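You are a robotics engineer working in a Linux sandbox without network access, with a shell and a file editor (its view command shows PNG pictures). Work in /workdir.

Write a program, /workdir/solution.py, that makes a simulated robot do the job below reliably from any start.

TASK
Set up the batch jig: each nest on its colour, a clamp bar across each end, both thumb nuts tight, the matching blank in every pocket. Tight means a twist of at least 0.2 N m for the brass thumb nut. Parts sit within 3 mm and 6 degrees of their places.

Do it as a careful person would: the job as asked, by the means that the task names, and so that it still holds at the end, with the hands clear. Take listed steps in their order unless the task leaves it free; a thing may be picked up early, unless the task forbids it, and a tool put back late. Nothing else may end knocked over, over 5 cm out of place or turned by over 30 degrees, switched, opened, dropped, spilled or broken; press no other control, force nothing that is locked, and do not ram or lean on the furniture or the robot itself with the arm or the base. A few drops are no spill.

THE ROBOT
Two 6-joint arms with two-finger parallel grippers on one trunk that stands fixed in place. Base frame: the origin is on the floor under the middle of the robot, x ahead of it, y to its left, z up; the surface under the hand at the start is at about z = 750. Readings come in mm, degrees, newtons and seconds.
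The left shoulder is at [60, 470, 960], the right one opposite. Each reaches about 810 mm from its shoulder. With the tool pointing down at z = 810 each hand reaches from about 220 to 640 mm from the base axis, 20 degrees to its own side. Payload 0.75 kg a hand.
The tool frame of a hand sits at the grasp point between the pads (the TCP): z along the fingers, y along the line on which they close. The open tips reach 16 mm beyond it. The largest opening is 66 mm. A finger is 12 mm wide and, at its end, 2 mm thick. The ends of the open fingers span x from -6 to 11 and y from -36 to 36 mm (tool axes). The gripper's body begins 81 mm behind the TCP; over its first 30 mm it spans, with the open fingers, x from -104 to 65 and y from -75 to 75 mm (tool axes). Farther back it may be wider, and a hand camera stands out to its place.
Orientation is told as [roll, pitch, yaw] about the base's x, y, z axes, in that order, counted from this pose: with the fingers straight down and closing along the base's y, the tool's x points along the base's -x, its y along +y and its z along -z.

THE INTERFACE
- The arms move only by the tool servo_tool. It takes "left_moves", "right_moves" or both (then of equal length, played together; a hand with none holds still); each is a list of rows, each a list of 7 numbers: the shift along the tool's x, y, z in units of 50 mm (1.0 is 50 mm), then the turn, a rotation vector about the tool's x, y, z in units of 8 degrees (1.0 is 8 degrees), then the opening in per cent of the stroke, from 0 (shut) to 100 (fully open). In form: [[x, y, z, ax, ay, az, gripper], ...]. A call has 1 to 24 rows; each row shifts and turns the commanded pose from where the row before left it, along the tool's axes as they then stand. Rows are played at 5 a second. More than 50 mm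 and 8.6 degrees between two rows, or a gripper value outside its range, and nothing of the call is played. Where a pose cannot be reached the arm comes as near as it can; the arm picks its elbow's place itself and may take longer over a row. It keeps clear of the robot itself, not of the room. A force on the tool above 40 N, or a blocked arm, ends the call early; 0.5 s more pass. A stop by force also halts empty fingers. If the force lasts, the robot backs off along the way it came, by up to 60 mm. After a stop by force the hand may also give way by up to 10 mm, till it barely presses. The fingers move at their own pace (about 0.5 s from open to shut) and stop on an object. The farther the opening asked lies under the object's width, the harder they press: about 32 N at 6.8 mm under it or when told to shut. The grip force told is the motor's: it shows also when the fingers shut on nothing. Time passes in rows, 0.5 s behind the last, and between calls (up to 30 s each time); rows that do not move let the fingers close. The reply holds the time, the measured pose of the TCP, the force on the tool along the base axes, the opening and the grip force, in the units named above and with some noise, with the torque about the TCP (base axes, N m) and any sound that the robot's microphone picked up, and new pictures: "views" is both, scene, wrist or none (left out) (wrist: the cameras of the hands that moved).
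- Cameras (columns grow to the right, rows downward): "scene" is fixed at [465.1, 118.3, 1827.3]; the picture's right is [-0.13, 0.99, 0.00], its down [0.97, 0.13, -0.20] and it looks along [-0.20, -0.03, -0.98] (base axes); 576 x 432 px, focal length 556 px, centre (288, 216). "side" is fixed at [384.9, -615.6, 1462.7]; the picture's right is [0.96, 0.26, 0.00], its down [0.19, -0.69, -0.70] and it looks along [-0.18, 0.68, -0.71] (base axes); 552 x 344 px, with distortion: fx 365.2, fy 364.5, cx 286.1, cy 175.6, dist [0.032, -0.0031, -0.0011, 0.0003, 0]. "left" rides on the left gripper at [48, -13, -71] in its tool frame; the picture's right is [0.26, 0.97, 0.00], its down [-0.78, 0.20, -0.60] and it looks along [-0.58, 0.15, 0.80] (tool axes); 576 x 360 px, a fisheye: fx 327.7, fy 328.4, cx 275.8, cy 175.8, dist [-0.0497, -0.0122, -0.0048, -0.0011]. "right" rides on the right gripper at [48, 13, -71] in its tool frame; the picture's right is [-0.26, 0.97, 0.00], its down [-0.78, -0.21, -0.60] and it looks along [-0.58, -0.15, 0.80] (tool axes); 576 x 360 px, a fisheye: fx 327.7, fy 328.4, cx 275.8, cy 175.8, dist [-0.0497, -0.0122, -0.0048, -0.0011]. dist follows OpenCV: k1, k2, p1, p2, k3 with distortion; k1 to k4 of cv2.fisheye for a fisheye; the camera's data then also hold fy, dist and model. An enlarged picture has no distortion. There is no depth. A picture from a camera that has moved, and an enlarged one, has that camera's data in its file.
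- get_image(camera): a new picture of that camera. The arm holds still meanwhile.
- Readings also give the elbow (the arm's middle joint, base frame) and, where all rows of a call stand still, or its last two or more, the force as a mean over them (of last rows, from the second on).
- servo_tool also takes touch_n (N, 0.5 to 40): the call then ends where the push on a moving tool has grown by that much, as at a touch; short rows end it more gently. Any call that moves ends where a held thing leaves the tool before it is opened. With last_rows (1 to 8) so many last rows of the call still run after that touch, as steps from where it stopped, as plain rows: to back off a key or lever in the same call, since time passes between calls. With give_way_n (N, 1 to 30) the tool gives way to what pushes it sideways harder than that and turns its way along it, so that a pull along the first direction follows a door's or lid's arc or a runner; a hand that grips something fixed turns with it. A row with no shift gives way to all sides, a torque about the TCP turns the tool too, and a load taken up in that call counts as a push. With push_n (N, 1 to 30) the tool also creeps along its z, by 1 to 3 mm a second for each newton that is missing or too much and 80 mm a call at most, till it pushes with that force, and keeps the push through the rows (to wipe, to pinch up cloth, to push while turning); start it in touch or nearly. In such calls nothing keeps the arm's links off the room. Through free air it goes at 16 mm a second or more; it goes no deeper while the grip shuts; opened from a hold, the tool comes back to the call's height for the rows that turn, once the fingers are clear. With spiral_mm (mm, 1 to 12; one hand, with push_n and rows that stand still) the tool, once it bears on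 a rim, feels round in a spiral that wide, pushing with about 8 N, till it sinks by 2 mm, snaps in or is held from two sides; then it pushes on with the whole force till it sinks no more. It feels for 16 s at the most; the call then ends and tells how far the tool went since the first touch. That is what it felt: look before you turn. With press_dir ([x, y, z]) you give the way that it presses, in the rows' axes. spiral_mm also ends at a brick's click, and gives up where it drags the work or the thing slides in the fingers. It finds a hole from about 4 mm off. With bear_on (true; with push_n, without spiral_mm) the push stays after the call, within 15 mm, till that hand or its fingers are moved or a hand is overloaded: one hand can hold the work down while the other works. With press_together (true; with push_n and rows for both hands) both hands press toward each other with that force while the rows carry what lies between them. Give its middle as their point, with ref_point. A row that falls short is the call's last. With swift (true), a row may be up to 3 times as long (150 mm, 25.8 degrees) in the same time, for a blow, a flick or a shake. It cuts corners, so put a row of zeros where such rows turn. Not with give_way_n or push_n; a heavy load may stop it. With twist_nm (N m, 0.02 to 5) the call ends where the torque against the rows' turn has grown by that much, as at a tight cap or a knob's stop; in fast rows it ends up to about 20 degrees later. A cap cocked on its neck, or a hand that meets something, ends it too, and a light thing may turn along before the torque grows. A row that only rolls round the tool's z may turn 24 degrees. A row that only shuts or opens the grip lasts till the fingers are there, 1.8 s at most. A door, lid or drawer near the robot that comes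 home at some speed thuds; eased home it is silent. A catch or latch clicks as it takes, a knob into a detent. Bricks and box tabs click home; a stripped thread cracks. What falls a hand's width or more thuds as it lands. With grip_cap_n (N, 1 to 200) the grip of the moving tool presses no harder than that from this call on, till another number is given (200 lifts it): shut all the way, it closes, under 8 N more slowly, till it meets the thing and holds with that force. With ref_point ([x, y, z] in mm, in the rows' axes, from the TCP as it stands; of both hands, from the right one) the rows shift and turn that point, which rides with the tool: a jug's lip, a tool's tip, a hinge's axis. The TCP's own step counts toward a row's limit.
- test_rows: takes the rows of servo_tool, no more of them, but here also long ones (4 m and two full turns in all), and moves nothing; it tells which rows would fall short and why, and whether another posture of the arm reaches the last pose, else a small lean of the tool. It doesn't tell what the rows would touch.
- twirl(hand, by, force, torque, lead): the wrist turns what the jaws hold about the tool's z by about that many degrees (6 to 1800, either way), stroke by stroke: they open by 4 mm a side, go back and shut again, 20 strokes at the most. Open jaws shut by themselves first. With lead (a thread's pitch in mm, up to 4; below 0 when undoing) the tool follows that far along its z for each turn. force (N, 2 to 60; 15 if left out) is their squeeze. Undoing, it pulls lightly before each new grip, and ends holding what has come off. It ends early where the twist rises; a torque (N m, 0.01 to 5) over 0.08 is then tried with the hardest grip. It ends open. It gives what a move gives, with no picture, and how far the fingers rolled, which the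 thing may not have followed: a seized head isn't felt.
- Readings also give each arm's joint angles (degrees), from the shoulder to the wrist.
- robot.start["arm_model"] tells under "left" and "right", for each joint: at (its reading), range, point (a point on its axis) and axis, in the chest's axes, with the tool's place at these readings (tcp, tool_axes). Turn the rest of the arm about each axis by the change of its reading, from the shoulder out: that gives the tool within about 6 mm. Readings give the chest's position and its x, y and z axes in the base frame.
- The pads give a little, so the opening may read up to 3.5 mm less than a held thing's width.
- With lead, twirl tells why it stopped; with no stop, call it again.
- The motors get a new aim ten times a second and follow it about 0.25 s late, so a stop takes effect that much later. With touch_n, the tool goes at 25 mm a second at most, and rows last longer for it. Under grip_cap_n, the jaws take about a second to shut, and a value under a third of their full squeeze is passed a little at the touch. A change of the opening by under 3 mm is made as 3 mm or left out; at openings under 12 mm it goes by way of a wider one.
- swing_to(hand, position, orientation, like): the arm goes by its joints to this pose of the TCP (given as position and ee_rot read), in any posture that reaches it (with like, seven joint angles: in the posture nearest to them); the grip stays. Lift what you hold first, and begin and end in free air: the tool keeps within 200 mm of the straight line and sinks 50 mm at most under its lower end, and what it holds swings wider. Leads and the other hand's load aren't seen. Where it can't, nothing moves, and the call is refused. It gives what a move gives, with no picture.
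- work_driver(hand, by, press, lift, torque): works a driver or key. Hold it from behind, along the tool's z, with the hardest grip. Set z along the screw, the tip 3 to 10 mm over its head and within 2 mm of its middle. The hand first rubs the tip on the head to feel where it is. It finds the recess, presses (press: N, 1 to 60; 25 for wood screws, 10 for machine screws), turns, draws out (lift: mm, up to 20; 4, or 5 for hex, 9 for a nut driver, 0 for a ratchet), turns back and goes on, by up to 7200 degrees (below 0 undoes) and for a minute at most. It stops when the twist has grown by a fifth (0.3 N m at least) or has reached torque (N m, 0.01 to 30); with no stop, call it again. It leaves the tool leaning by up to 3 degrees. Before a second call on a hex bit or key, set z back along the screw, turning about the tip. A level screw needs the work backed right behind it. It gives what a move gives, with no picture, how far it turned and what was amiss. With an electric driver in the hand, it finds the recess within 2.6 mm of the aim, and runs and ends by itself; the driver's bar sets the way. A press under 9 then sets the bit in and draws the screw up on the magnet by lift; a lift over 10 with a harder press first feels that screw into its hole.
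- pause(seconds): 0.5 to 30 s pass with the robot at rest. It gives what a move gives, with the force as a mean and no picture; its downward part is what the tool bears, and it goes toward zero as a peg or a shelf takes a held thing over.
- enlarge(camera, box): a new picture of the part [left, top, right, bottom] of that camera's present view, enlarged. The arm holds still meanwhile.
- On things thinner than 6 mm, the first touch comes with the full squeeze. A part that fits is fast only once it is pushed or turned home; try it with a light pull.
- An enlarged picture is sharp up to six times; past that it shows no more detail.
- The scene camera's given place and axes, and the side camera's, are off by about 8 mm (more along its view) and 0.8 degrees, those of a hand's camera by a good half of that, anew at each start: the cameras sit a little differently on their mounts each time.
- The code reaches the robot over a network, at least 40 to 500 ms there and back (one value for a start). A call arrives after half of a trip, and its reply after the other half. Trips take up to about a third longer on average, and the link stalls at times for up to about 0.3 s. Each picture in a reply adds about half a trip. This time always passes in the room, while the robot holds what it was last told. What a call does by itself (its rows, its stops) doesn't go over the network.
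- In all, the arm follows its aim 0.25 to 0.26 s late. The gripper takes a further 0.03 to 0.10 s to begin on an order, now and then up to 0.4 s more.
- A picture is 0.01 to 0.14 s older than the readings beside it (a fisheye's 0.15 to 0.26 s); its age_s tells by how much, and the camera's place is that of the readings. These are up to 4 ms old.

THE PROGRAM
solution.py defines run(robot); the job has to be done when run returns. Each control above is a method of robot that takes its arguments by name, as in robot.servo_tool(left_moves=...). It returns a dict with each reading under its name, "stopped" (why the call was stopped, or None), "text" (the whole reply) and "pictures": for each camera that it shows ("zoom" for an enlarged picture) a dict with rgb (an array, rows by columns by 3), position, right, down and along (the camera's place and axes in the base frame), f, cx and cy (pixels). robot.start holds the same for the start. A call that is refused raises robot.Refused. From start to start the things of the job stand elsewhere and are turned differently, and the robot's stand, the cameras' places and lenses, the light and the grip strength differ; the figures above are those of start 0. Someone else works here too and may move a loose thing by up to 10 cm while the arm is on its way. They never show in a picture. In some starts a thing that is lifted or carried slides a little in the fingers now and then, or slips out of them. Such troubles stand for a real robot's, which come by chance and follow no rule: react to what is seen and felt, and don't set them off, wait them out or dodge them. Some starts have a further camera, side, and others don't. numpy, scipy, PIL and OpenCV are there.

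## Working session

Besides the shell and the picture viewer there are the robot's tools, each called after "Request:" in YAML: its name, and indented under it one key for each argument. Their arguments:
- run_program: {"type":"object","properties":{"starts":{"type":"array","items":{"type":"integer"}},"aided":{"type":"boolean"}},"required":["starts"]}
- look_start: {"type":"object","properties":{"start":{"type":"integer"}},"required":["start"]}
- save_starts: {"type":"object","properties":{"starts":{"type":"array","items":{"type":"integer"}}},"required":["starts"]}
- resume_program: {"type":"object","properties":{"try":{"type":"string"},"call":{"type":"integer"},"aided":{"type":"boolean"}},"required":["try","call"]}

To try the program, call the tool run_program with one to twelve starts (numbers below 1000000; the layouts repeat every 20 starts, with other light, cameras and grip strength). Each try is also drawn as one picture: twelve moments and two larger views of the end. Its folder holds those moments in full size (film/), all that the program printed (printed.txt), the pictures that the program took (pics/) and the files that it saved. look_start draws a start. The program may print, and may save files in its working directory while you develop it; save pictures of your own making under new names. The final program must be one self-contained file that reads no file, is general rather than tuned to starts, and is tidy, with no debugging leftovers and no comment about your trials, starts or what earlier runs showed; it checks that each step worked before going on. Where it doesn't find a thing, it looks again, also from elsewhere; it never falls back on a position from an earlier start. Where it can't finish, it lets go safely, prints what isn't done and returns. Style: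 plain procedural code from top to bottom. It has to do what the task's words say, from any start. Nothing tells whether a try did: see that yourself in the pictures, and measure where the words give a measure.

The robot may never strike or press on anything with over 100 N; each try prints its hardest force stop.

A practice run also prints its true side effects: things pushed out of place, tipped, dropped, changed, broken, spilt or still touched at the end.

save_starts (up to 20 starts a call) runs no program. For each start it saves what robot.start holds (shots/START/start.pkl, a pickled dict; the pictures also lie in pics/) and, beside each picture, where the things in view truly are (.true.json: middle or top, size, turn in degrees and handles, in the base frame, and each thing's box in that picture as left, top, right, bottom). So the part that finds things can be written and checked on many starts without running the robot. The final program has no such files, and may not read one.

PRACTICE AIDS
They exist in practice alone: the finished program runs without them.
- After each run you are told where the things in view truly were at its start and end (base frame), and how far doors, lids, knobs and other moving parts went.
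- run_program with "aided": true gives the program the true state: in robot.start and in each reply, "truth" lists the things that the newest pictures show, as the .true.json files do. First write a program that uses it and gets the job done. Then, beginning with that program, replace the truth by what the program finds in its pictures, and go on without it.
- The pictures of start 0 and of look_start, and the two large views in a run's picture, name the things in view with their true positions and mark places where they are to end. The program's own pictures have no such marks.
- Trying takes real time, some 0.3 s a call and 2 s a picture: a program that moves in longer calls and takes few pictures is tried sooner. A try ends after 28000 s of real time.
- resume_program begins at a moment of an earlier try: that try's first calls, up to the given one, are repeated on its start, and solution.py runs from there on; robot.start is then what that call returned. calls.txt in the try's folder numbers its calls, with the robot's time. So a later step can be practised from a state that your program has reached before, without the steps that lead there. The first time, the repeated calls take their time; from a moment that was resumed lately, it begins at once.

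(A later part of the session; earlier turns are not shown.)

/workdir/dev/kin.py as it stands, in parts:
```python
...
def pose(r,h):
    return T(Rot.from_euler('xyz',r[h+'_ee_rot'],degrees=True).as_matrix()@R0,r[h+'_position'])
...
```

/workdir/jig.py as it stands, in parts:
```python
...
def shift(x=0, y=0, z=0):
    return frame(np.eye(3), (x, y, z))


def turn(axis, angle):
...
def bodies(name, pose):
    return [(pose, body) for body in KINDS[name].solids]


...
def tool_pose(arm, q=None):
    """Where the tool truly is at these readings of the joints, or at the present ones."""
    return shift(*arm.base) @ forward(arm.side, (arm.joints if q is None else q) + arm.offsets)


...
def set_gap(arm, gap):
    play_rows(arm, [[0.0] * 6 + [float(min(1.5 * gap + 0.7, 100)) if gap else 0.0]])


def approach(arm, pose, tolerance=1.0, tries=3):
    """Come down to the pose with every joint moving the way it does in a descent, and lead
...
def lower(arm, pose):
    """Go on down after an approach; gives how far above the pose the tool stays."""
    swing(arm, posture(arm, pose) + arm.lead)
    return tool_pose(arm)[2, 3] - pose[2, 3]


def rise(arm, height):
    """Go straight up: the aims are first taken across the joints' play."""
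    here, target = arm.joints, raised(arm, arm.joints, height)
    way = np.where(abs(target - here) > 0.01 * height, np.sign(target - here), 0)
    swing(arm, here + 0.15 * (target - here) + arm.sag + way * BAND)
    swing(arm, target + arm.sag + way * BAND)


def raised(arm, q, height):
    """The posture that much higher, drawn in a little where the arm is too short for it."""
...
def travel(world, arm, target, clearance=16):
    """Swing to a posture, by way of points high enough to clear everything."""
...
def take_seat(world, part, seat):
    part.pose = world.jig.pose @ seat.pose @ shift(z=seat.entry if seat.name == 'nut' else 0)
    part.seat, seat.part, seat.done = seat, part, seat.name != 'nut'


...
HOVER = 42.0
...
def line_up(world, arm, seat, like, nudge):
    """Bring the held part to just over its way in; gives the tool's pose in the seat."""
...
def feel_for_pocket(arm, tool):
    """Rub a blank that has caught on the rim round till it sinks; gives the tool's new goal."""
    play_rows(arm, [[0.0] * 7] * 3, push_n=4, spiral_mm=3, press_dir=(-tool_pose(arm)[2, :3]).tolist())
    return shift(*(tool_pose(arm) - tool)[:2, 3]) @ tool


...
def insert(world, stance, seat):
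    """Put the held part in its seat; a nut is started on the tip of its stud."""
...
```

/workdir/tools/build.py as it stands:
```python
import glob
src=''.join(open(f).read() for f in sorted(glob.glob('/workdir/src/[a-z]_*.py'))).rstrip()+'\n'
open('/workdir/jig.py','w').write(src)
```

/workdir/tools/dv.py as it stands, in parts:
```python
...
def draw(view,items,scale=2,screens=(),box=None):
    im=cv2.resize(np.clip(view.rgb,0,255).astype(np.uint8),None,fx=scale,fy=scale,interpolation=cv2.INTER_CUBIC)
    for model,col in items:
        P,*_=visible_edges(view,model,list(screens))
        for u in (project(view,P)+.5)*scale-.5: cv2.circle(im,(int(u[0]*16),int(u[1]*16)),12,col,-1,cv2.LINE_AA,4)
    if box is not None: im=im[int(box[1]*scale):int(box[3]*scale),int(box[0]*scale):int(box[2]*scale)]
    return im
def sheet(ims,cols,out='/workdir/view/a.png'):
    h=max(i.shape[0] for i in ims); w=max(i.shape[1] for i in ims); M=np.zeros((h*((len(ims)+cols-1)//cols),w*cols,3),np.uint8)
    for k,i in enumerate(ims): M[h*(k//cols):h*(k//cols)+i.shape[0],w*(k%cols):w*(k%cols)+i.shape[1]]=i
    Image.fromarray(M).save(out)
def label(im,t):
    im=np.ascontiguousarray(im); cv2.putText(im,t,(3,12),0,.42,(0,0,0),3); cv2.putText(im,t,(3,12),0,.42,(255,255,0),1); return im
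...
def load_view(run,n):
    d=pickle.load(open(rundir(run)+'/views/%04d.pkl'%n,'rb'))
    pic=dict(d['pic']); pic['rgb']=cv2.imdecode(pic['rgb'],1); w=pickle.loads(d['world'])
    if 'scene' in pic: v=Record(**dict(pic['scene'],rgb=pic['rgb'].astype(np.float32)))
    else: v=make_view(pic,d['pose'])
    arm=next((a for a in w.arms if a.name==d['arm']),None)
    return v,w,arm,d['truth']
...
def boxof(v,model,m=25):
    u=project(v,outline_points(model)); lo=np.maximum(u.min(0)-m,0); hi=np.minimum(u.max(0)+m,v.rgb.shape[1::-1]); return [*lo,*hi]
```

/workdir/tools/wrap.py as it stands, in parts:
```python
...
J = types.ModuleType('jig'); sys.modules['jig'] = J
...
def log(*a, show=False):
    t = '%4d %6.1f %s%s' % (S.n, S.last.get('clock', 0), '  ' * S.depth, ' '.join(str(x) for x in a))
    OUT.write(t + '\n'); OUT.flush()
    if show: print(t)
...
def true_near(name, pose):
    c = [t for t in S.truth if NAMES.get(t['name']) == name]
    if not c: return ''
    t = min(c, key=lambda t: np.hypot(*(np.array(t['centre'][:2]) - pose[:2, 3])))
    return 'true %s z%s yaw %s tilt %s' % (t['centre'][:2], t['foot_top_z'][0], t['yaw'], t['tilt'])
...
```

```bash
cd /workdir; python - <<'E'
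import json,glob
seen={}
for f in glob.glob('shots/*/pics/*scene.true.json'):
    for t in json.load(open(f))['things']:
        seen.setdefault(t['name'],set()).add(tuple(t['size']))
for k,v in seen.items(): print(k,v)
print(json.load(open(f))['things'][2])
E
cd runs; for s in 17 18 19 11; do echo == $s; grep -E "seat_sighting -> seal" 029_start$s/log.txt | cut -c1-170 | head -12; done; cat ../tools/an28.py | head -50
```

```text
jig plate {(226.0, 156.0, 42.0)}
red nest {(196.0, 41.0, 10.0)}
brass seal {(27.0, 27.0, 24.0)}
blue nest {(196.0, 41.0, 10.0)}
aluminium cube {(24.0, 24.0, 24.0)}
green nest {(196.0, 41.0, 10.0)}
copper hexagon {(29.0, 25.0, 24.0)}
clamp bar {(118.0, 18.0, 10.0)}
brass thumb nut {(26.0, 26.0, 21.0)}
{'name': 'brass seal', 'centre': [327.0, -40.0, 762.0], 'size': [27.0, 27.0, 24.0], 'yaw': 34.0, 'tilt': 0, 'foot_top_z': [750.0, 774.0], 'box': [227, 236, 243, 252]}
== 17
 956 1211.0   seat_sighting -> seal score 0.78 share 0.79 lie [ 0.    1.47  0.56  4.04 -1.83 -0.39] OUT true [407.0, -10.0] z765.0 yaw -75.0 tilt 1 
 974 1231.7     seat_sighting -> seal score 0.16 share 0.39 lie [ 1.01  1.92 -2.07 -2.47  3.42  0.34] OUT true [407.0, -10.0] z765.0 yaw -75.0 tilt 1 
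 974 1231.7     seat_sighting -> seal score 0.80 share 0.81 lie [ 1.34 -2.68  2.05 -0.49 -0.51 -1.01] OUT true [407.0, -10.0] z765.0 yaw -75.0 tilt 1 
1260 1568.5   seat_sighting -> seal score 0.88 share 0.89 lie [-0.38  0.1   1.9  -0.75  0.46 -0.55] IN true [407.0, -10.0] z764.0 yaw 70.0 tilt 1 
1868 2294.0   seat_sighting -> seal score 0.80 share 0.81 lie [ 0.55 -0.35  2.7   0.33 -0.67  1.76] OUT true [313.0, -5.0] z766.0 yaw -163.0 tilt 1 
1886 2315.1     seat_sighting -> seal score 0.92 share 0.93 lie [0.17 0.79 2.78 3.8  0.88 0.46] OUT true [313.0, -5.0] z766.0 yaw -163.0 tilt 1 
1886 2315.1     seat_sighting -> seal score 0.23 share 0.53 lie [ 0.24 -0.85  8.33 -3.28 -5.88 -0.07] OUT true [313.0, -5.0] z766.0 yaw -163.0 tilt 1 
1992 2436.6   seat_sighting -> seal score 0.80 share 0.81 lie [-0.07 -0.46  0.51 -0.13 -0.35  0.1 ] IN true [313.0, -5.0] z764.0 yaw -11.0 tilt 0 
3464 4120.9   seat_sighting -> seal score 0.87 share 0.88 lie [-0.01  0.06  4.28  1.    4.34  1.04] OUT true [361.0, -8.0] z766.0 yaw -139.0 tilt 6 
3482 4140.3     seat_sighting -> seal score 0.79 share 0.80 lie [ 1.76 -1.33  1.45 -1.    2.17  0.3 ] IN true [361.0, -8.0] z766.0 yaw -139.0 tilt 6 
3486 4146.7   seat_sighting -> seal score 0.63 share 0.64 lie [-0.7  -0.   -0.34 -0.94 -1.41 -0.15] IN true [313.0, -5.0] z764.0 yaw -11.0 tilt 0 
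3486 4146.7   seat_sighting -> seal score 0.67 share 0.68 lie [ 0.15 -0.77  2.85 -0.77  1.21 -0.02] OUT true [361.0, -8.0] z766.0 yaw -139.0 tilt 6 
== 18
 724  868.7   seat_sighting -> seal score 0.89 share 0.90 lie [-0.04 -0.04  3.57  1.31 -0.49  0.64] OUT true [395.0, 186.0] z766.0 yaw -52.0 tilt 1 
 739  884.7     seat_sighting -> seal score 0.86 share 0.87 lie [ 0.12 -0.51  4.77  1.19 -0.78 -0.77] OUT true [395.0, 186.0] z766.0 yaw -52.0 tilt 1 
 739  884.7     seat_sighting -> seal score 0.27 share 0.61 lie [-2.67 -0.48  3.16 -0.43 -1.4   0.18] OUT true [395.0, 186.0] z766.0 yaw -52.0 tilt 1 
1043 1161.8   seat_sighting -> seal score 0.87 share 0.88 lie [ 0.04  0.35  1.91  1.2   1.31 -0.12] IN true [395.0, 186.0] z765.0 yaw -20.0 tilt 1 
1712 1807.5   seat_sighting -> seal score 0.87 share 0.88 lie [-0.62  0.12  2.04  1.75  0.77 -0.33] IN true [394.0, 92.0] z766.0 yaw -119.0 tilt 2 
2692 2795.4   seat_sighting -> seal score 0.87 share 0.88 lie [-0.64  0.7   1.26  1.55  2.07 -0.17] IN true [395.0, 139.0] z765.0 yaw -42.0 tilt 1 
2698 2803.2   seat_sighting -> seal score 0.78 share 0.79 lie [ 0.18  0.32  0.96  2.15 -0.08 -0.1 ] IN true [395.0, 186.0] z765.0 yaw -20.0 tilt 1 
2698 2803.2   seat_sighting -> seal score 0.76 share 0.77 lie [-1.01  0.3   1.42  1.15 -0.37 -0.17] IN true [395.0, 139.0] z765.0 yaw -42.0 tilt 1 
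2698 2803.2   seat_sighting -> seal score 0.83 share 0.84 lie [ 0.63 -0.22  2.06  2.43 -1.14  0.02] IN true [394.0, 92.0] z766.0 yaw -119.0 tilt 2 
== 19
 876 1081.2   seat_sighting -> seal score 0.86 share 0.87 lie [ 0.29  0.16  3.26 -0.08 -2.2  -0.14] OUT true [445.0, 37.0] z766.0 yaw -88.0 tilt 2 
 891 1098.6     seat_sighting -> seal score 0.89 share 0.90 lie [-0.23 -0.4   5.13  1.9   0.38  0.75] OUT true [445.0, 37.0] z766.0 yaw -88.0 tilt 2 
 891 1098.6     seat_sighting -> seal score 0.19 share 0.47 lie [-0.24 -0.96  7.2  -2.15 -2.79  0.04] OUT true [445.0, 37.0] z766.0 yaw -88.0 tilt 2 
 979 1200.9   seat_sighting -> seal score 0.87 share 0.88 lie [-0.26  0.54  1.06  0.97  0.78  0.01] IN true [445.0, 37.0] z764.0 yaw -30.0 tilt 0 
1379 1601.3   seat_sighting -> seal score 0.93 share 0.94 lie [ 1.01 -0.32  0.43 -0.23 -0.51 -0.01] IN true [444.0, -10.0] z765.0 yaw -89.0 tilt 1 
1434 1671.6   seat_sighting -> seal score 0.81 share 0.82 lie [-1.24 -0.1   1.32 -0.48  1.28 -0.66] IN true [445.0, -57.0] z766.0 yaw -52.0 tilt 0 
1440 1678.7   seat_sighting -> seal score 0.92 share 0.93 lie [ 1.04 -0.32  0.71  1.31  1.26 -0.14] IN true [445.0, 37.0] z764.0 yaw -30.0 tilt 0 
1440 1678.7   seat_sighting -> seal score 0.88 share 0.89 lie [-0.41 -0.38  1.32  1.42  0.92 -0.12] IN true [444.0, -10.0] z765.0 yaw -89.0 tilt 1 
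1440 1678.7   seat_sighting -> seal score 0.90 share 0.91 lie [-0.48 -0.39  1.76  1.23  0.68 -0.03] IN true [445.0, -57.0] z766.0 yaw -52.0 tilt 0 
== 11
1367 1653.5     seat_sighting -> seal score 0.00 share 0.00 lie [0. 0. 0. 0. 0. 0.] IN true [379.0, 36.0] z750.0 yaw 173.0 tilt 0 
1367 1653.5     seat_sighting -> seal score 0.00 share 0.00 lie [0. 0. 0. 0. 0. 0.] IN true [379.0, 36.0] z750.0 yaw 173.0 tilt 0 
1370 1657.3     seat_sighting -> seal score 0.41 share 0.59 lie [ 1.05 -0.36  9.24 -0.12  0.75 -0.05] OUT true [379.0, 36.0] z750.0 yaw 173.0 tilt 0 
1370 1657.3     seat_sighting -> seal score 0.62 share 0.88 lie [-0.09 -2.01 -2.55  0.74 -0.51 -0.01] IN true [379.0, 36.0] z750.0 yaw 173.0 tilt 0 
1776 2077.7   seat_sighting -> seal score 0.87 share 0.88 lie [-0.64  0.07  1.56  1.1  -0.45  0.34] IN true [444.0, 40.0] z766.0 yaw 38.0 tilt 1 
1815 2128.3     seat_sighting -> seal score 0.18 share 0.44 lie [ 0.12 -0.98  7.79 -0.81 -3.01 -0.28] OUT true [444.0, 40.0] z766.0 yaw 38.0 tilt 1 
1826 2147.7     seat_sighting -> seal score 0.19 share 0.45 lie [-0.61 -0.59  8.98 -4.02  2.15  0.25] OUT true [444.0, 40.0] z766.0 yaw 38.0 tilt 1 
from dv import *
from scipy.optimize import minimize
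zs=[];ts=[]
for run in sorted(glob.glob('/workdir/runs/026*')):
    run=run.split('/')[-1]; c=0
    for n in views_of(run):
        d=pickle.load(open(rundir(run)+'/views/%04d.pkl'%n,'rb'))
        if d['arm'] and d['pic'].get('model')!='fisheye' and 'scene' not in d['pic']:
            v,w,arm,t=load_view(run,n); c+=1
            if c>2: break
            zs.append((v,v.pose@inv(arm.mount),arm.hold,arm.gap))
    for line in open(rundir(run)+'/log.txt'):
        pass
def nut(D,Dt,hole,ch,low,cb=0):
    head=[layer(circle(d),z) for d,z in ((D,low),(D,21-ch),(Dt,21))]
    return [solid(np.vstack(head),step=1.2,marks=[circle(hole)],fillet=0),prism(circle(16),0,low)]
poses=[t@h for v,t,h,g in zs]
def score(x,show=False):
    S=nut(25.6,*x); r=[]
    for k,(v,tool,hold,gap) in enumerate(zs):
        p=poses[k]
        f=fit(v,[(p,b) for b in S],p,(3,3,3,3,3,.1),fingers(tool,gap-1),6)
        r.append(f.share)
        if show: poses[k]=f.pose; print(to_six(inv(tool@hold)@f.pose),round(f.share,2),round(f.swell,2))
    return -np.mean(r)
x=np.array([23.9,8.4,1.3,8])
score(x,True)
for it in range(3):
    for i,s in enumerate((.15,.07,.15,.4)):
        vals=[score(x+np.eye(4)[i]*s*k) for k in (-2,-1,0,1,2)]
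        x=x+np.eye(4)[i]*s*(np.argmin(vals)-2); print(i,x,np.round(vals,3)*1)
score(x,True)
ims=[]
for k,(v,tool,hold,gap) in enumerate(zs[::2]):
    im=draw(v,[([(poses[2*k],b) for b in nut(25.6,*x)],(255,0,0))],1); ims.append(cv2.resize(im,None,fx=480/im.shape[1],fy=480/im.shape[1]))
sheet(ims[:6],3)
```

```bash
cd /workdir/tools; cat > /tmp/t.py <<'E'
import sys; sys.path.insert(0,'/workdir/tools')
from dv import *
ims=[]
for run,ns in (('029_start13',(647,655,694)),):
    for n in ns:
        v,w,arm,t=load_view(run,n); print(v.rgb.shape,v.focal)
        ims.append(label(np.clip(v.rgb,0,255).astype(np.uint8),str(n)))
for run,n in (('029_start19',1440),('029_start18',2698),('029_start19',876)):
    v,w,arm,t=load_view(run,n)
    s=[s for s in w.seats if s.name=='seal']
    b=boxof(v,[x for q in s for x in bodies('seal',w.jig.pose@q.pose)],10)
    im=draw(v,[],4,box=b); ims.append(cv2.resize(im,None,fx=560/max(im.shape),fy=560/max(im.shape)))
sheet(ims,3)
E
python /tmp/t.py
```

```text
(576, 576, 3) [1240.9 1240.9]
(576, 576, 3) [1240.9 1240.9]
(576, 576, 3) [1240.9 1240.9]
```

View /workdir/view/a.png

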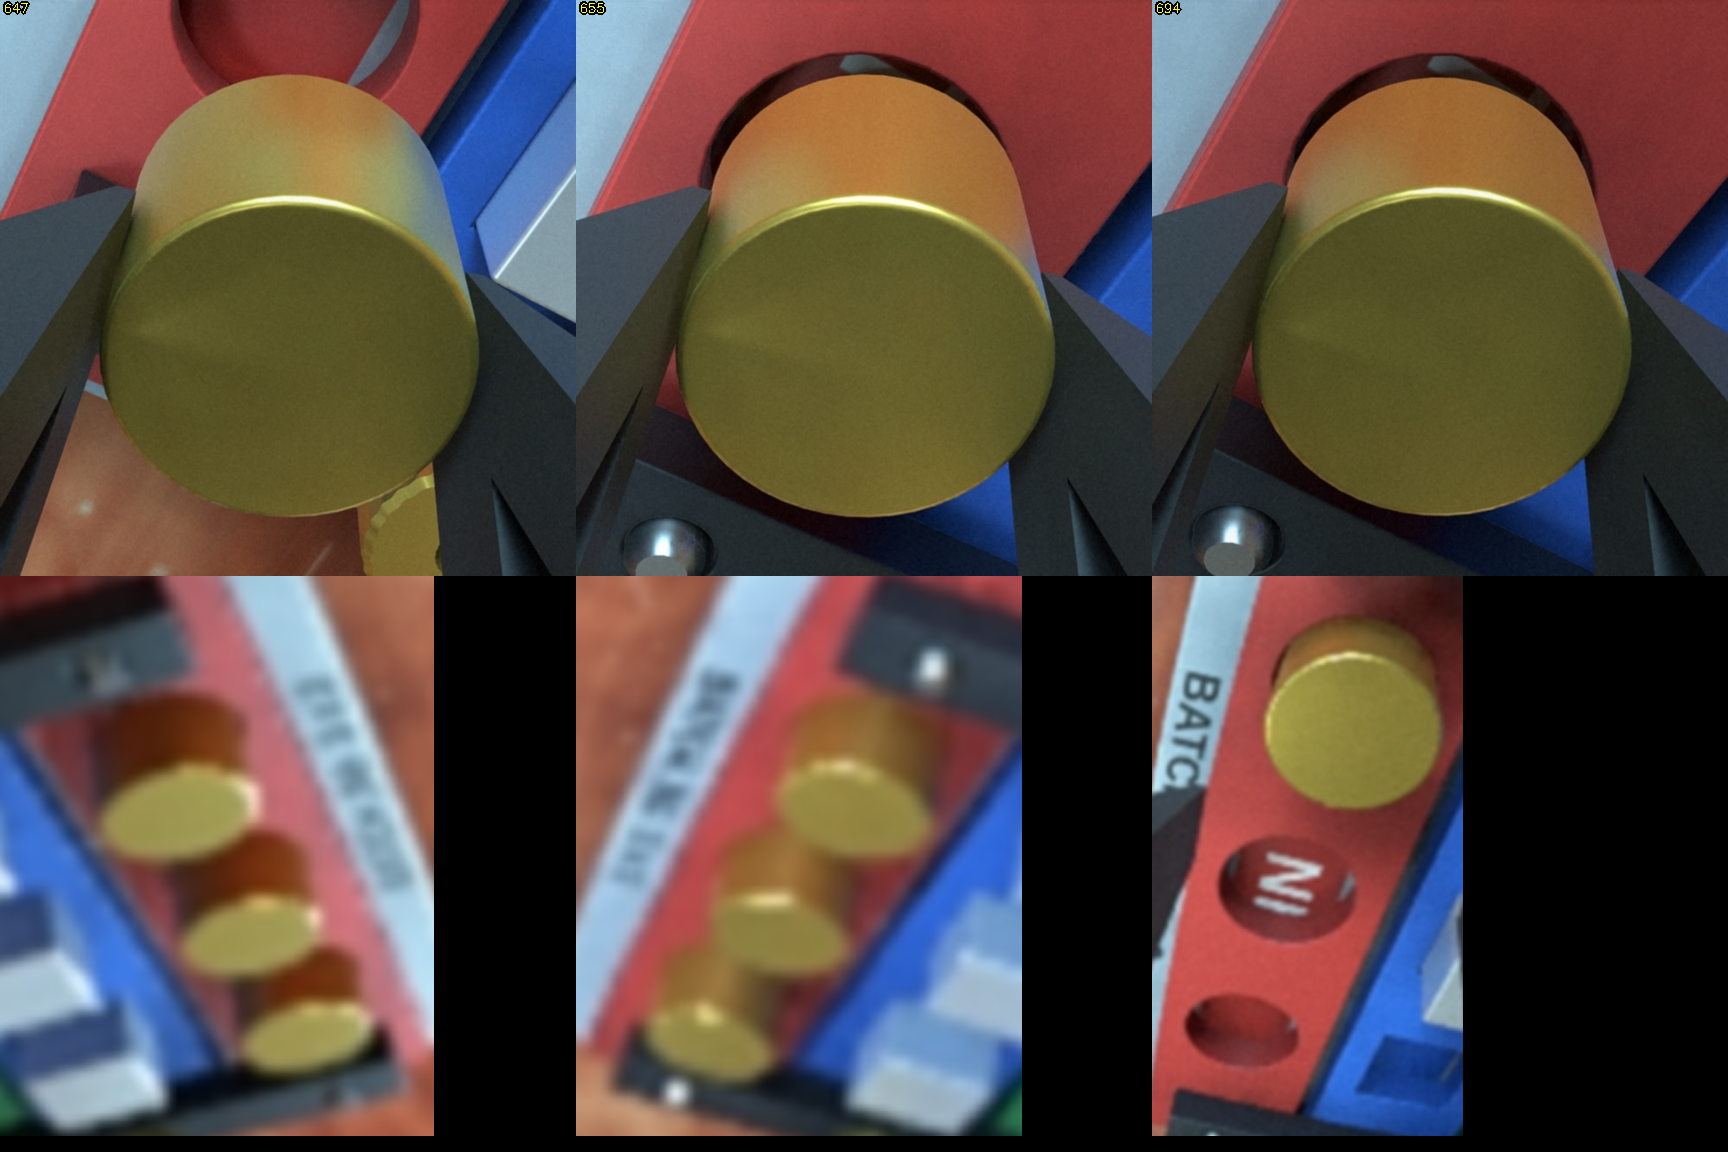

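```bash
cd /workdir; cat > dev/e18.py <<'E'
import sys; sys.path.insert(0,'/workdir/tools')
import wrap; from wrap import J, log, S, true_near
import numpy as np
from jig import *
ins0=J.insert; cnt=[0]
def tz(arm,pose):
    arm.robot.get_image(camera=arm.name); return true_near('seal',pose)
def insert(world,stance,seat):
    if seat.name!='seal': return ins0(world,stance,seat)
    arm,part=stance.arm,stance.arm.held; mode=cnt[0]%3; cnt[0]+=1
    J.travel(world,arm,raised(arm,stance.joints,HOVER+4))
    tool=J.line_up(world,arm,seat,stance.pose,shift()); home=tool@arm.hold
    for z in (6,2,-1.5): r=J.lower(arm,shift(z=z)@tool); log('z',z,tz(arm,home))
    if tool_pose(arm)[2,3]>tool[2,3]+6:
        tool=J.feel_for_pocket(arm,tool); log('spiral',tz(arm,home)); J.lower(arm,shift(z=-1.5)@tool); log(tz(arm,home))
    log('MODE',mode)
    if mode==0:
        for z in (-5,-9,-13,-17,-21): J.lower(arm,shift(z=z)@tool); log('press',z,tz(arm,home))
        J.lower(arm,tool)
    if mode==1:
        J.lower(arm,shift(z=-4)@tool)
        for a in (10,-10,20,-20,0):
            J.lower(arm,shift(z=-4)@home@turn('z',a)@inv(arm.hold)); log('twist',a,tz(arm,home))
        J.lower(arm,tool)
    part.pose,arm.held=tool_pose(arm)@arm.hold,None
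    J.set_gap(arm,arm.gap+7); log('opened',tz(arm,home)); J.rise(arm,HOVER); log('risen',tz(arm,home))
    if mode==2:
        J.set_gap(arm,0); top=shift(z=12)@tool
        J.approach(arm,shift(z=8)@top)
        for z in (2,-2,-6,-10,-14,-18,-22): J.lower(arm,shift(z=z)@top); log('top press',z,tz(arm,home))
        J.rise(arm,HOVER); log('risen',tz(arm,home))
    J.take_seat(world,part,seat)
J.insert=insert
def work0(world,w=J.work):
    for s in world.seats:
        if s.name not in('red nest','seal'): s.done=True
    w(world)
J.work=work0; J.inspect=lambda w:None
run=wrap.run
E
cat > solution.py <<'E'
import sys
sys.path.insert(0, '/workdir/dev')
from e18 import run
E
```

```text
(no output)
```

Request:
run_program:
  starts: [13,18]
  aided: true

```text
start 13: the program ran to its end; ended at 242 s after 261 calls; force stops 0; side effects: none; picture: runs/030_start13/film.png
truly, at the start (base frame, mm): jig plate middle [440.0, 90.0, 771.0], turned -90.0 degrees; red nest middle [405.0, 323.0, 755.0], turned 0.0 degrees; brass seal middle [318.0, 192.0, 762.0], turned 24.0 degrees; brass seal middle [329.0, -121.0, 762.0], turned 106.0 degrees; brass seal middle [310.0, 20.0, 762.0], turned 130.0 degrees; blue nest middle [426.0, 408.0, 755.0], turned -8.0 degrees; aluminium cube middle [324.0, -222.0, 762.0], turned 94.0 degrees; aluminium cube middle [495.0, -112.0, 762.0], turned -103.0 degrees; aluminium cube middle [507.0, -352.0, 762.0], turned 45.0 degrees; green nest middle [442.0, 251.0, 755.0], turned 2.0 degrees; copper hexagon middle [389.0, -104.0, 762.0], turned -128.0 degrees; copper hexagon middle [321.0, -35.0, 762.0], turned -159.0 degrees; copper hexagon middle [388.0, -165.0, 762.0], turned 125.0 degrees; clamp bar middle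 [457.0, -242.0, 755.0], turned 3.0 degrees; clamp bar middle [378.0, -387.0, 755.0], turned -82.0 degrees; brass thumb nut middle [482.0, -189.0, 760.0], turned 84.0 degrees
truly, at the end (base frame, mm): jig plate middle [440.0, 90.0, 771.0], turned -90.0 degrees; red nest middle [395.0, 89.0, 769.0], turned -90.0 degrees; brass seal middle [396.0, 42.0, 777.0], turned 39.0 degrees; brass seal middle [396.0, 136.0, 777.0], turned -98.0 degrees; brass seal middle [396.0, 89.0, 776.0], turned -47.0 degrees; blue nest middle [426.0, 408.0, 755.0], turned -8.0 degrees; aluminium cube middle [324.0, -222.0, 762.0], turned 94.0 degrees; aluminium cube middle [495.0, -112.0, 762.0], turned -103.0 degrees; aluminium cube middle [507.0, -352.0, 762.0], turned 45.0 degrees; green nest middle [442.0, 251.0, 755.0], turned 2.0 degrees; copper hexagon middle [389.0, -104.0, 762.0], turned -128.0 degrees; copper hexagon middle [321.0, -35.0, 762.0], turned -159.0 degrees; copper hexagon middle [388.0, -165.0, 762.0], turned 125.0 degrees; clamp bar middle [457.0, -242.0, 755.0], turned 3.0 degrees; clamp bar middle [378.0, -387.0, 755.0], turned -82.0 degrees; brass thumb nut middle [482.0, -189.0, 760.0], turned 84.0 degrees
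 261  241.8 END done 16/16 real 440s cpu 26s

start 18: the program ran to its end; ended at 447 s after 416 calls; force stops 1, the hardest at 40 N; side effects: none; picture: runs/030_start18/film.png
truly, at the start (base frame, mm): jig plate middle [440.0, 140.0, 771.0], turned -90.0 degrees; red nest middle [421.0, 378.0, 755.0], turned -6.0 degrees; brass seal middle [373.0, -25.0, 762.0], turned 96.0 degrees; brass seal middle [300.0, -207.0, 762.0], turned -108.0 degrees; brass seal middle [504.0, -54.0, 762.0], turned 169.0 degrees; blue nest middle [428.0, 451.0, 755.0], turned 2.0 degrees; aluminium cube middle [358.0, -347.0, 762.0], turned 104.0 degrees; aluminium cube middle [313.0, 3.0, 762.0], turned -139.0 degrees; aluminium cube middle [311.0, 217.0, 762.0], turned 56.0 degrees; green nest middle [390.0, 308.0, 755.0], turned -1.0 degrees; copper hexagon middle [356.0, -83.0, 762.0], turned -172.0 degrees; copper hexagon middle [334.0, -295.0, 762.0], turned -167.0 degrees; copper hexagon middle [482.0, -127.0, 762.0], turned -100.0 degrees; clamp bar middle [466.0, -199.0, 755.0], turned 0.0 degrees; clamp bar middle [361.0, -145.0, 755.0], turned -10.0 degrees; brass thumb nut middle [315.0, 65.0, 760.0], turned 82.0 degrees
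truly, at the end (base frame, mm): jig plate middle [440.0, 140.0, 771.0], turned -90.0 degrees; red nest middle [396.0, 140.0, 769.0], turned -90.0 degrees; brass seal middle [395.0, 187.0, 777.0], turned 67.0 degrees; brass seal middle [395.0, 139.0, 778.0], turned -105.0 degrees; brass seal middle [395.0, 93.0, 777.0], turned -160.0 degrees; blue nest middle [428.0, 451.0, 755.0], turned 2.0 degrees; aluminium cube middle [358.0, -347.0, 762.0], turned 104.0 degrees; aluminium cube middle [313.0, 3.0, 762.0], turned -139.0 degrees; aluminium cube middle [311.0, 217.0, 762.0], turned 56.0 degrees; green nest middle [390.0, 308.0, 755.0], turned -1.0 degrees; copper hexagon middle [356.0, -83.0, 762.0], turned -172.0 degrees; copper hexagon middle [334.0, -295.0, 762.0], turned -167.0 degrees; copper hexagon middle [482.0, -127.0, 762.0], turned -100.0 degrees; clamp bar middle [466.0, -199.0, 755.0], turned 0.0 degrees; clamp bar middle [361.0, -145.0, 755.0], turned -10.0 degrees; brass thumb nut middle [315.0, 65.0, 760.0], turned 82.0 degrees
 416  446.5 END done 16/16 real 818s cpu 44s
```

```bash
cd /workdir/runs; for s in 13 18; do echo == $s; sed -n '/plan -> seal/,$p' 030_start$s/log.txt | grep -E "lower|MODE|true \[|spiral|sideways|PRINT" | grep -vE "measure_hold|locate" | cut -c1-130 | sed -e 's/ true \[/ [/' | awk '/lower/{l=$0; sub(/.*lower -> /,"",l); next} {print $0 "   | " l; l=""}' | cut -c1-170; done
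```

```text
== 13
 121  140.2   sideways -> 0.44 [ 0.09 -0.22 13.93  0.36  0.52 -0.57]    | short 0.14 drift [-0.28  0.4 ] F [0.0, 0.0, 1.7] 
 123  141.4   z 6 [394.0, 43.0] z772.0 yaw 38.0 tilt 1   | short 0.35 drift [-1.45 -1.32] F [0.8, -0.4, 1.0] 
 125  142.2   z 2 [395.0, 43.0] z772.0 yaw 38.0 tilt 1   | short 3.65 drift [ 1.19 -0.11] F [-0.1, 2.9, 5.4] 
 127  143.2   z -1.5 [395.0, 42.0] z768.0 yaw 38.0 tilt 1   | short 3.75 drift [ 0.09 -0.23] F [-0.9, 1.8, 6.0] 
 127  143.2   MODE 0   | 
 129  144.0   press -5 [395.0, 42.0] z767.0 yaw 38.0 tilt 1   | short 6.16 drift [ 0.19 -0.21] F [0.6, 1.8, 5.8] 
 131  144.9   press -9 [395.0, 42.0] z766.0 yaw 38.0 tilt 1   | short 8.56 drift [0.1  0.29] F [-0.3, 3.1, 9.0] 
 133  145.8   press -13 [395.0, 42.0] z765.0 yaw 38.0 tilt 1   | short 11.46 drift [ 0.2  -0.01] F [-1.9, 3.9, 14.6] 
 135  146.7   press -17 [395.0, 42.0] z765.0 yaw 38.0 tilt 1   | short 15.46 drift [ 0.1 -0. ] F [-4.6, 6.3, 19.7] 
 137  147.6   press -21 [395.0, 42.0] z764.0 yaw 38.0 tilt 1   | short 19.36 drift [ 0.1 -0. ] F [-5.8, 8.1, 23.1] 
 140  149.9   opened [395.0, 43.0] z765.0 yaw 38.0 tilt 1   | short -1.45 drift [-0.59  0.11] F [1.3, -1.5, 3.4] 
 143  151.7   risen [395.0, 43.0] z765.0 yaw 38.0 tilt 1   | 
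 167  171.9   sideways -> 1.82 [ 0.16  1.66 11.82  0.49 -0.14  0.44]    | short 0.20 drift [-0.04  0.08] F [0.6, -1.2, 1.4] 
 172  174.9   sideways -> 0.12 [ 0.16 -0.01 13.58 -0.1   0.06 -0.11]    | 
 174  176.1   z 6 [395.0, 90.0] z772.0 yaw -32.0 tilt 0   | short 1.98 drift [ 0.28 -0.05] F [-0.4, -0.2, 2.8] 
 176  177.0   z 2 [395.0, 90.0] z771.0 yaw -32.0 tilt 0   | short 3.97 drift [-0.1  0.3] F [-1.1, 2.5, 6.5] 
 178  177.9   z -1.5 [395.0, 90.0] z769.0 yaw -32.0 tilt 0   | short 6.07 drift [ 0.5  -0.01] F [-2.7, 3.6, 8.9] 
 178  177.9   MODE 1   | 
 181  179.7   twist 10 [395.0, 89.0] z766.0 yaw -23.0 tilt 1   | short 5.48 drift [-0.12  0.26] F [-2.3, 2.2, 11.2] 
 183  180.8   twist -10 [395.0, 90.0] z764.0 yaw -40.0 tilt 1   | short 3.34 drift [ 0.2  -0.56] F [-2.2, 1.4, 5.7] 
 185  182.1   twist 20 [396.0, 90.0] z764.0 yaw -21.0 tilt 0   | short 2.63 drift [-0.37  1.11] F [-1.6, 0.6, 9.1] 
 187  183.5   twist -20 [395.0, 90.0] z764.0 yaw -59.0 tilt 1   | short 2.61 drift [ 0.87 -1.68] F [-1.1, 1.4, 4.4] 
 189  184.6   twist 0 [395.0, 90.0] z764.0 yaw -47.0 tilt 1   | short 2.55 drift [0.63 1.36] F [0.3, 0.9, 9.1] 
 192  187.3   opened [395.0, 90.0] z764.0 yaw -46.0 tilt 1   | short -1.45 drift [-0.1 -0. ] F [1.5, -1.5, 5.3] 
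 195  189.1   risen [395.0, 90.0] z764.0 yaw -46.0 tilt 1   | 
 220  210.5   sideways -> 0.08 [ 0.01 -0.08 12.7  -0.04 -0.07  0.18]    | short 0.28 drift [-0.68  0.38] F [0.6, -1.4, 0.9] 
 222  211.6   z 6 [395.0, 135.0] z773.0 yaw -99.0 tilt 1   | short 2.20 drift [-0.08  0.36] F [-1.6, 2.2, 3.9] 
 224  212.5   z 2 [395.0, 135.0] z773.0 yaw -99.0 tilt 1   | short 5.90 drift [0.21 0.19] F [-2.5, 2.8, 8.5] 
 226  213.4   z -1.5 [396.0, 136.0] z773.0 yaw -99.0 tilt 1   | short 9.12 drift [0.41 0.38] F [-2.9, 3.3, 12.0] 
 227  218.9     play_rows -> q5 146 M -0.07 at [399.4 119.3 795.7] gap 26.6 F [0.9, -2.4, 3.2] {'push_n': 4, 'spiral_mm': 3, 'pres   | 
 228  218.9   spiral [395.0, 136.0] z767.0 yaw -100.0 tilt 0   | 
 230  219.8   [395.0, 136.0] z767.0 yaw -100.0 tilt 1   | short 2.81 drift [0.1 0. ] F [0.3, 0.9, 6.1] 
 230  219.8   MODE 2   | 
 232  222.0   opened [395.0, 136.0] z767.0 yaw -100.0 tilt 1   | 
 235  223.8   risen [395.0, 136.0] z767.0 yaw -100.0 tilt 1   | 
 241  228.2   top press 2 [395.0, 136.0] z767.0 yaw -100.0 tilt 1   | short 0.09 drift [-0.47  0.77] F [0.5, 0.1, 2.2] 
 243  229.1   top press -2 [395.0, 136.0] z766.0 yaw -99.0 tilt 2   | short 3.40 drift [ 0.49 -0.42] F [-1.2, -1.6, 5.1] 
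 245  229.9   top press -6 [396.0, 136.0] z765.0 yaw -99.0 tilt 4   | short 6.70 drift [ 0.19 -0.41] F [-1.7, -0.3, 8.4] 
 247  230.8   top press -10 [395.0, 136.0] z764.0 yaw -99.0 tilt 4   | short 10.50 drift [ 0.1  -0.01] F [-2.8, 2.0, 14.4] 
 249  231.7   top press -14 [395.0, 136.0] z764.0 yaw -99.0 tilt 5   | short 14.21 drift [ 0.1  -0.01] F [-4.0, 2.3, 18.3] 
 251  232.6   top press -18 [395.0, 136.0] z764.0 yaw -99.0 tilt 5   | short 18.02 drift [ 0.2  -0.11] F [-5.7, 3.4, 23.3] 
 253  233.5   top press -22 [395.0, 136.0] z764.0 yaw -99.0 tilt 4   | short 21.73 drift [ 0.4  -0.22] F [-7.5, 4.8, 24.7] 
 256  235.3   risen [396.0, 136.0] z764.0 yaw -98.0 tilt 4   | 
 261  241.8 PRINT The jig is set up.   | 
== 18
 122  152.3   sideways -> 0.45 [-0.16  0.22 14.09  0.   -1.16 -0.43]    | short -0.32 drift [-1.02 -0.24] F [0.2, -1.4, 1.0] 
 124  153.8   z 6 [395.0, 189.0] z773.0 yaw -84.0 tilt 3   | short 2.87 drift [-0.43  1.22] F [-2.1, 2.2, 7.8] 
 126  154.9   z 2 [395.0, 187.0] z770.0 yaw -86.0 tilt 10   | short 4.57 drift [ 0.16 -1.55] F [-3.2, 0.7, 10.8] 
 128  156.0   z -1.5 [395.0, 186.0] z769.0 yaw -87.0 tilt 11   | short 7.78 drift [-0.02 -0.52] F [-4.6, 1.7, 14.0] 
 129  173.2     play_rows -> q5 -49 M -0.17 at [399.6 195.  790.2] gap 26.4 F [-0.5, 0.5, 5.7] {'push_n': 4, 'spiral_mm': 3, 'pres   | 
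 130  173.2   spiral [395.0, 186.0] z765.0 yaw -87.0 tilt 10   | 
 132  174.3   [395.0, 186.0] z765.0 yaw -88.0 tilt 10   | short 3.38 drift [ 0.1 -0. ] F [-2.1, 2.1, 10.0] 
 132  174.3   MODE 0   | 
 134  175.4   press -5 [396.0, 186.0] z765.0 yaw -88.0 tilt 10   | short 6.78 drift [ 0.28 -0.22] F [-3.2, 3.6, 14.9] 
 136  176.5   press -9 [396.0, 186.0] z765.0 yaw -88.0 tilt 10   | short 10.67 drift [0.08 0.  ] F [-5.8, 4.1, 20.4] 
 138  177.7   press -13 [396.0, 186.0] z765.0 yaw -88.0 tilt 10   | short 14.89 drift [0.   0.08] F [-8.9, 6.2, 25.4] 
 139  179.2 PRINT Looking again: the left arm was stopped: stopped (left hand): the force on the tool passed its limit at 40 N (th   | 
 153  187.5 survey -> jig [444. 154. 750.] h-90.0 t0.0 [440.0, 140.0] z750.0 yaw -90.0 tilt 0   | 
 188  231.5   sideways -> 5.01 [ 4.34 -2.5  16.82 -1.7   0.89  0.2 ]    | short 0.07 drift [-1.04 -0.06] F [0.1, -0.3, 0.9] 
 197  238.8   sideways -> 0.65 [-0.48 -0.17 13.71 -0.3   0.14  0.12]    | 
 206  246.3   sideways -> 0.51 [-0.04 -0.39 13.09  0.31  0.5  -0.17]    | 
 208  247.8   z 6 [395.0, 187.0] z771.0 yaw 63.0 tilt 1   | short 0.66 drift [ 0.32 -0.59] F [0.9, 0.6, 1.9] 
 210  248.9   z 2 [395.0, 187.0] z769.0 yaw 63.0 tilt 1   | short 3.06 drift [ 0.46 -0.33] F [0.6, 1.5, 5.5] 
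 212  250.0   z -1.5 [395.0, 187.0] z768.0 yaw 63.0 tilt 1   | short 4.46 drift [0.17 0.18] F [-1.2, 1.7, 7.5] 
 212  250.0   MODE 1   | 
 215  252.1   twist 10 [395.0, 187.0] z765.0 yaw 73.0 tilt 1   | short 4.44 drift [-0.03  0.  ] F [-1.1, 3.3, 10.7] 
 217  253.4   twist -10 [396.0, 187.0] z765.0 yaw 58.0 tilt 0   | short 4.52 drift [-0.25 -0.9 ] F [-1.6, 0.8, 12.5] 
 219  254.9   twist 20 [394.0, 187.0] z765.0 yaw 86.0 tilt 1   | short 4.58 drift [1.07 0.45] F [-2.3, 2.3, 9.5] 
 221  256.5   twist -20 [396.0, 186.0] z765.0 yaw 49.0 tilt 1   | short 4.28 drift [-2.08 -0.54] F [0.6, -0.5, 13.1] 
 223  257.9   twist 0 [395.0, 187.0] z765.0 yaw 67.0 tilt 0   | short 4.67 drift [0.62 0.32] F [-0.5, 3.1, 9.2] 
 226  260.0   opened [394.0, 187.0] z765.0 yaw 67.0 tilt 0   | short 0.67 drift [-0.28  0.02] F [-0.4, 1.1, 3.0] 
 229  262.1   risen [394.0, 187.0] z765.0 yaw 67.0 tilt 0   | 
 254  286.9   sideways -> 0.42 [-0.25 -0.3  12.87 -0.26  0.17 -0.23]    | short -0.83 drift [ 0.43 -0.76] F [0.4, 0.6, 0.0] 
 256  288.4   z 6 [394.0, 92.0] z772.0 yaw -161.0 tilt 1   | short 1.61 drift [0.72 0.72] F [-0.9, 0.8, 1.6] 
 258  289.5   z 2 [394.0, 93.0] z770.0 yaw -161.0 tilt 2   | short 3.90 drift [0.16 0.59] F [0.5, -0.2, 2.2] 
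 260  290.6   z -1.5 [395.0, 93.0] z770.0 yaw -161.0 tilt 2   | short 7.00 drift [0.33 0.19] F [-1.8, -3.5, 6.0] 
 260  290.6   MODE 2   | 
 262  291.9   opened [395.0, 93.0] z770.0 yaw -161.0 tilt 2   | 
 265  294.0   risen [395.0, 93.0] z770.0 yaw -161.0 tilt 2   | 
 273  300.8   top press 2 [394.0, 93.0] z768.0 yaw -161.0 tilt 3   | short 5.44 drift [-0.74  1.9 ] F [-1.1, -1.2, 5.1] 
 275  301.9   top press -2 [395.0, 94.0] z767.0 yaw -161.0 tilt 3   | short 8.34 drift [0.65 0.69] F [-0.6, -1.4, 7.2] 
 277  303.0   top press -6 [395.0, 94.0] z767.0 yaw -161.0 tilt 4   | short 12.14 drift [0.43 1.19] F [-2.1, -3.2, 9.0] 
 279  304.1   top press -10 [395.0, 94.0] z765.0 yaw -161.0 tilt 7   | short 15.04 drift [0.37 1.48] F [-1.1, -2.1, 10.5] 
 281  305.3   top press -14 [395.0, 94.0] z764.0 yaw -160.0 tilt 6   | short 17.44 drift [0.04 0.1 ] F [-3.8, -5.9, 13.8] 
 283  306.4   top press -18 [395.0, 94.0] z764.0 yaw -160.0 tilt 6   | short 21.54 drift [0.83 1.48] F [-3.0, -5.3, 14.7] 
 285  307.5   top press -22 [395.0, 94.0] z764.0 yaw -160.0 tilt 6   | short 25.25 drift [0.36 0.78] F [-3.6, -6.1, 17.2] 
 288  309.6   risen [395.0, 94.0] z764.0 yaw -160.0 tilt 6   | 
 317  343.9 PRINT Looking again: the seal is not where it was   | short 3.53 drift [0.11 0.2 ] F [-1.3, -1.7, 7.8] 
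 329  351.0 survey -> jig [443.8 153.3 750. ] h-89.9 t0.0 [440.0, 140.0] z750.0 yaw -90.0 tilt 0   | 
 355  384.1   sideways -> 1.04 [ 0.44 -0.84 13.49 -2.57 -1.77  0.37]    | short -0.60 drift [0.14 0.29] F [1.0, 0.2, 2.0] 
 364  391.4   sideways -> 0.66 [-0.51  0.01 12.17  1.18 -0.11  0.31]    | 
 371  396.9   sideways -> 1.03 [ 0.07 -0.75 12.46 -0.02 -1.29 -0.98]    | 
 380  404.2   sideways -> 1.25 [ 0.07 -1.09 12.93 -1.25  1.22  0.51]    | 
 385  407.9   sideways -> 0.82 [-0.15  0.75 13.    1.15  0.05 -0.32]    | 
 387  409.4   z 6 [395.0, 141.0] z770.0 yaw -104.0 tilt 6   | short 2.22 drift [-1.2  -0.28] F [-2.3, 2.8, 4.5] 
 389  410.5   z 2 [395.0, 140.0] z770.0 yaw -104.0 tilt 6   | short 6.12 drift [ 0.   -0.09] F [-4.0, 4.1, 10.1] 
 391  411.6   z -1.5 [395.0, 140.0] z770.0 yaw -104.0 tilt 6   | short 9.53 drift [ 0.   -0.12] F [-5.2, 5.1, 13.5] 
 392  428.7     play_rows -> q5 -31 M 0.03 at [398.  143.3 790.3] gap 26.4 F [-3.9, 2.7, 5.7] {'push_n': 4, 'spiral_mm': 3, 'press   | 
 393  428.7   spiral [395.0, 139.0] z764.0 yaw -106.0 tilt 5   | 
 395  429.8   [395.0, 139.0] z764.0 yaw -106.0 tilt 5   | short 3.46 drift [ 0.   -0.01] F [0.4, -1.6, 9.7] 
 395  429.8   MODE 0   | 
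 397  430.9   press -5 [395.0, 139.0] z764.0 yaw -105.0 tilt 5   | short 6.88 drift [0.1  0.08] F [-1.4, 0.1, 13.5] 
 399  432.1   press -9 [395.0, 139.0] z764.0 yaw -105.0 tilt 5   | short 10.79 drift [ 0.   -0.01] F [-2.1, 1.1, 17.8] 
 401  433.2   press -13 [395.0, 139.0] z764.0 yaw -105.0 tilt 5   | short 14.68 drift [0.1  0.01] F [-2.7, 3.2, 20.2] 
 403  434.3   press -17 [395.0, 139.0] z764.0 yaw -105.0 tilt 5   | short 18.69 drift [ 0.   -0.01] F [-6.4, 4.0, 23.0] 
 405  435.4   press -21 [395.0, 139.0] z764.0 yaw -105.0 tilt 5   | short 22.60 drift [ 0.1  -0.12] F [-7.8, 5.3, 27.8] 
 408  437.6   opened [395.0, 139.0] z764.0 yaw -105.0 tilt 5   | short 1.70 drift [-0.3  0.1] F [1.4, -1.9, 9.6] 
 411  439.6   risen [395.0, 139.0] z764.0 yaw -105.0 tilt 5   | 
 416  446.5 PRINT The jig is set up.   | 
```

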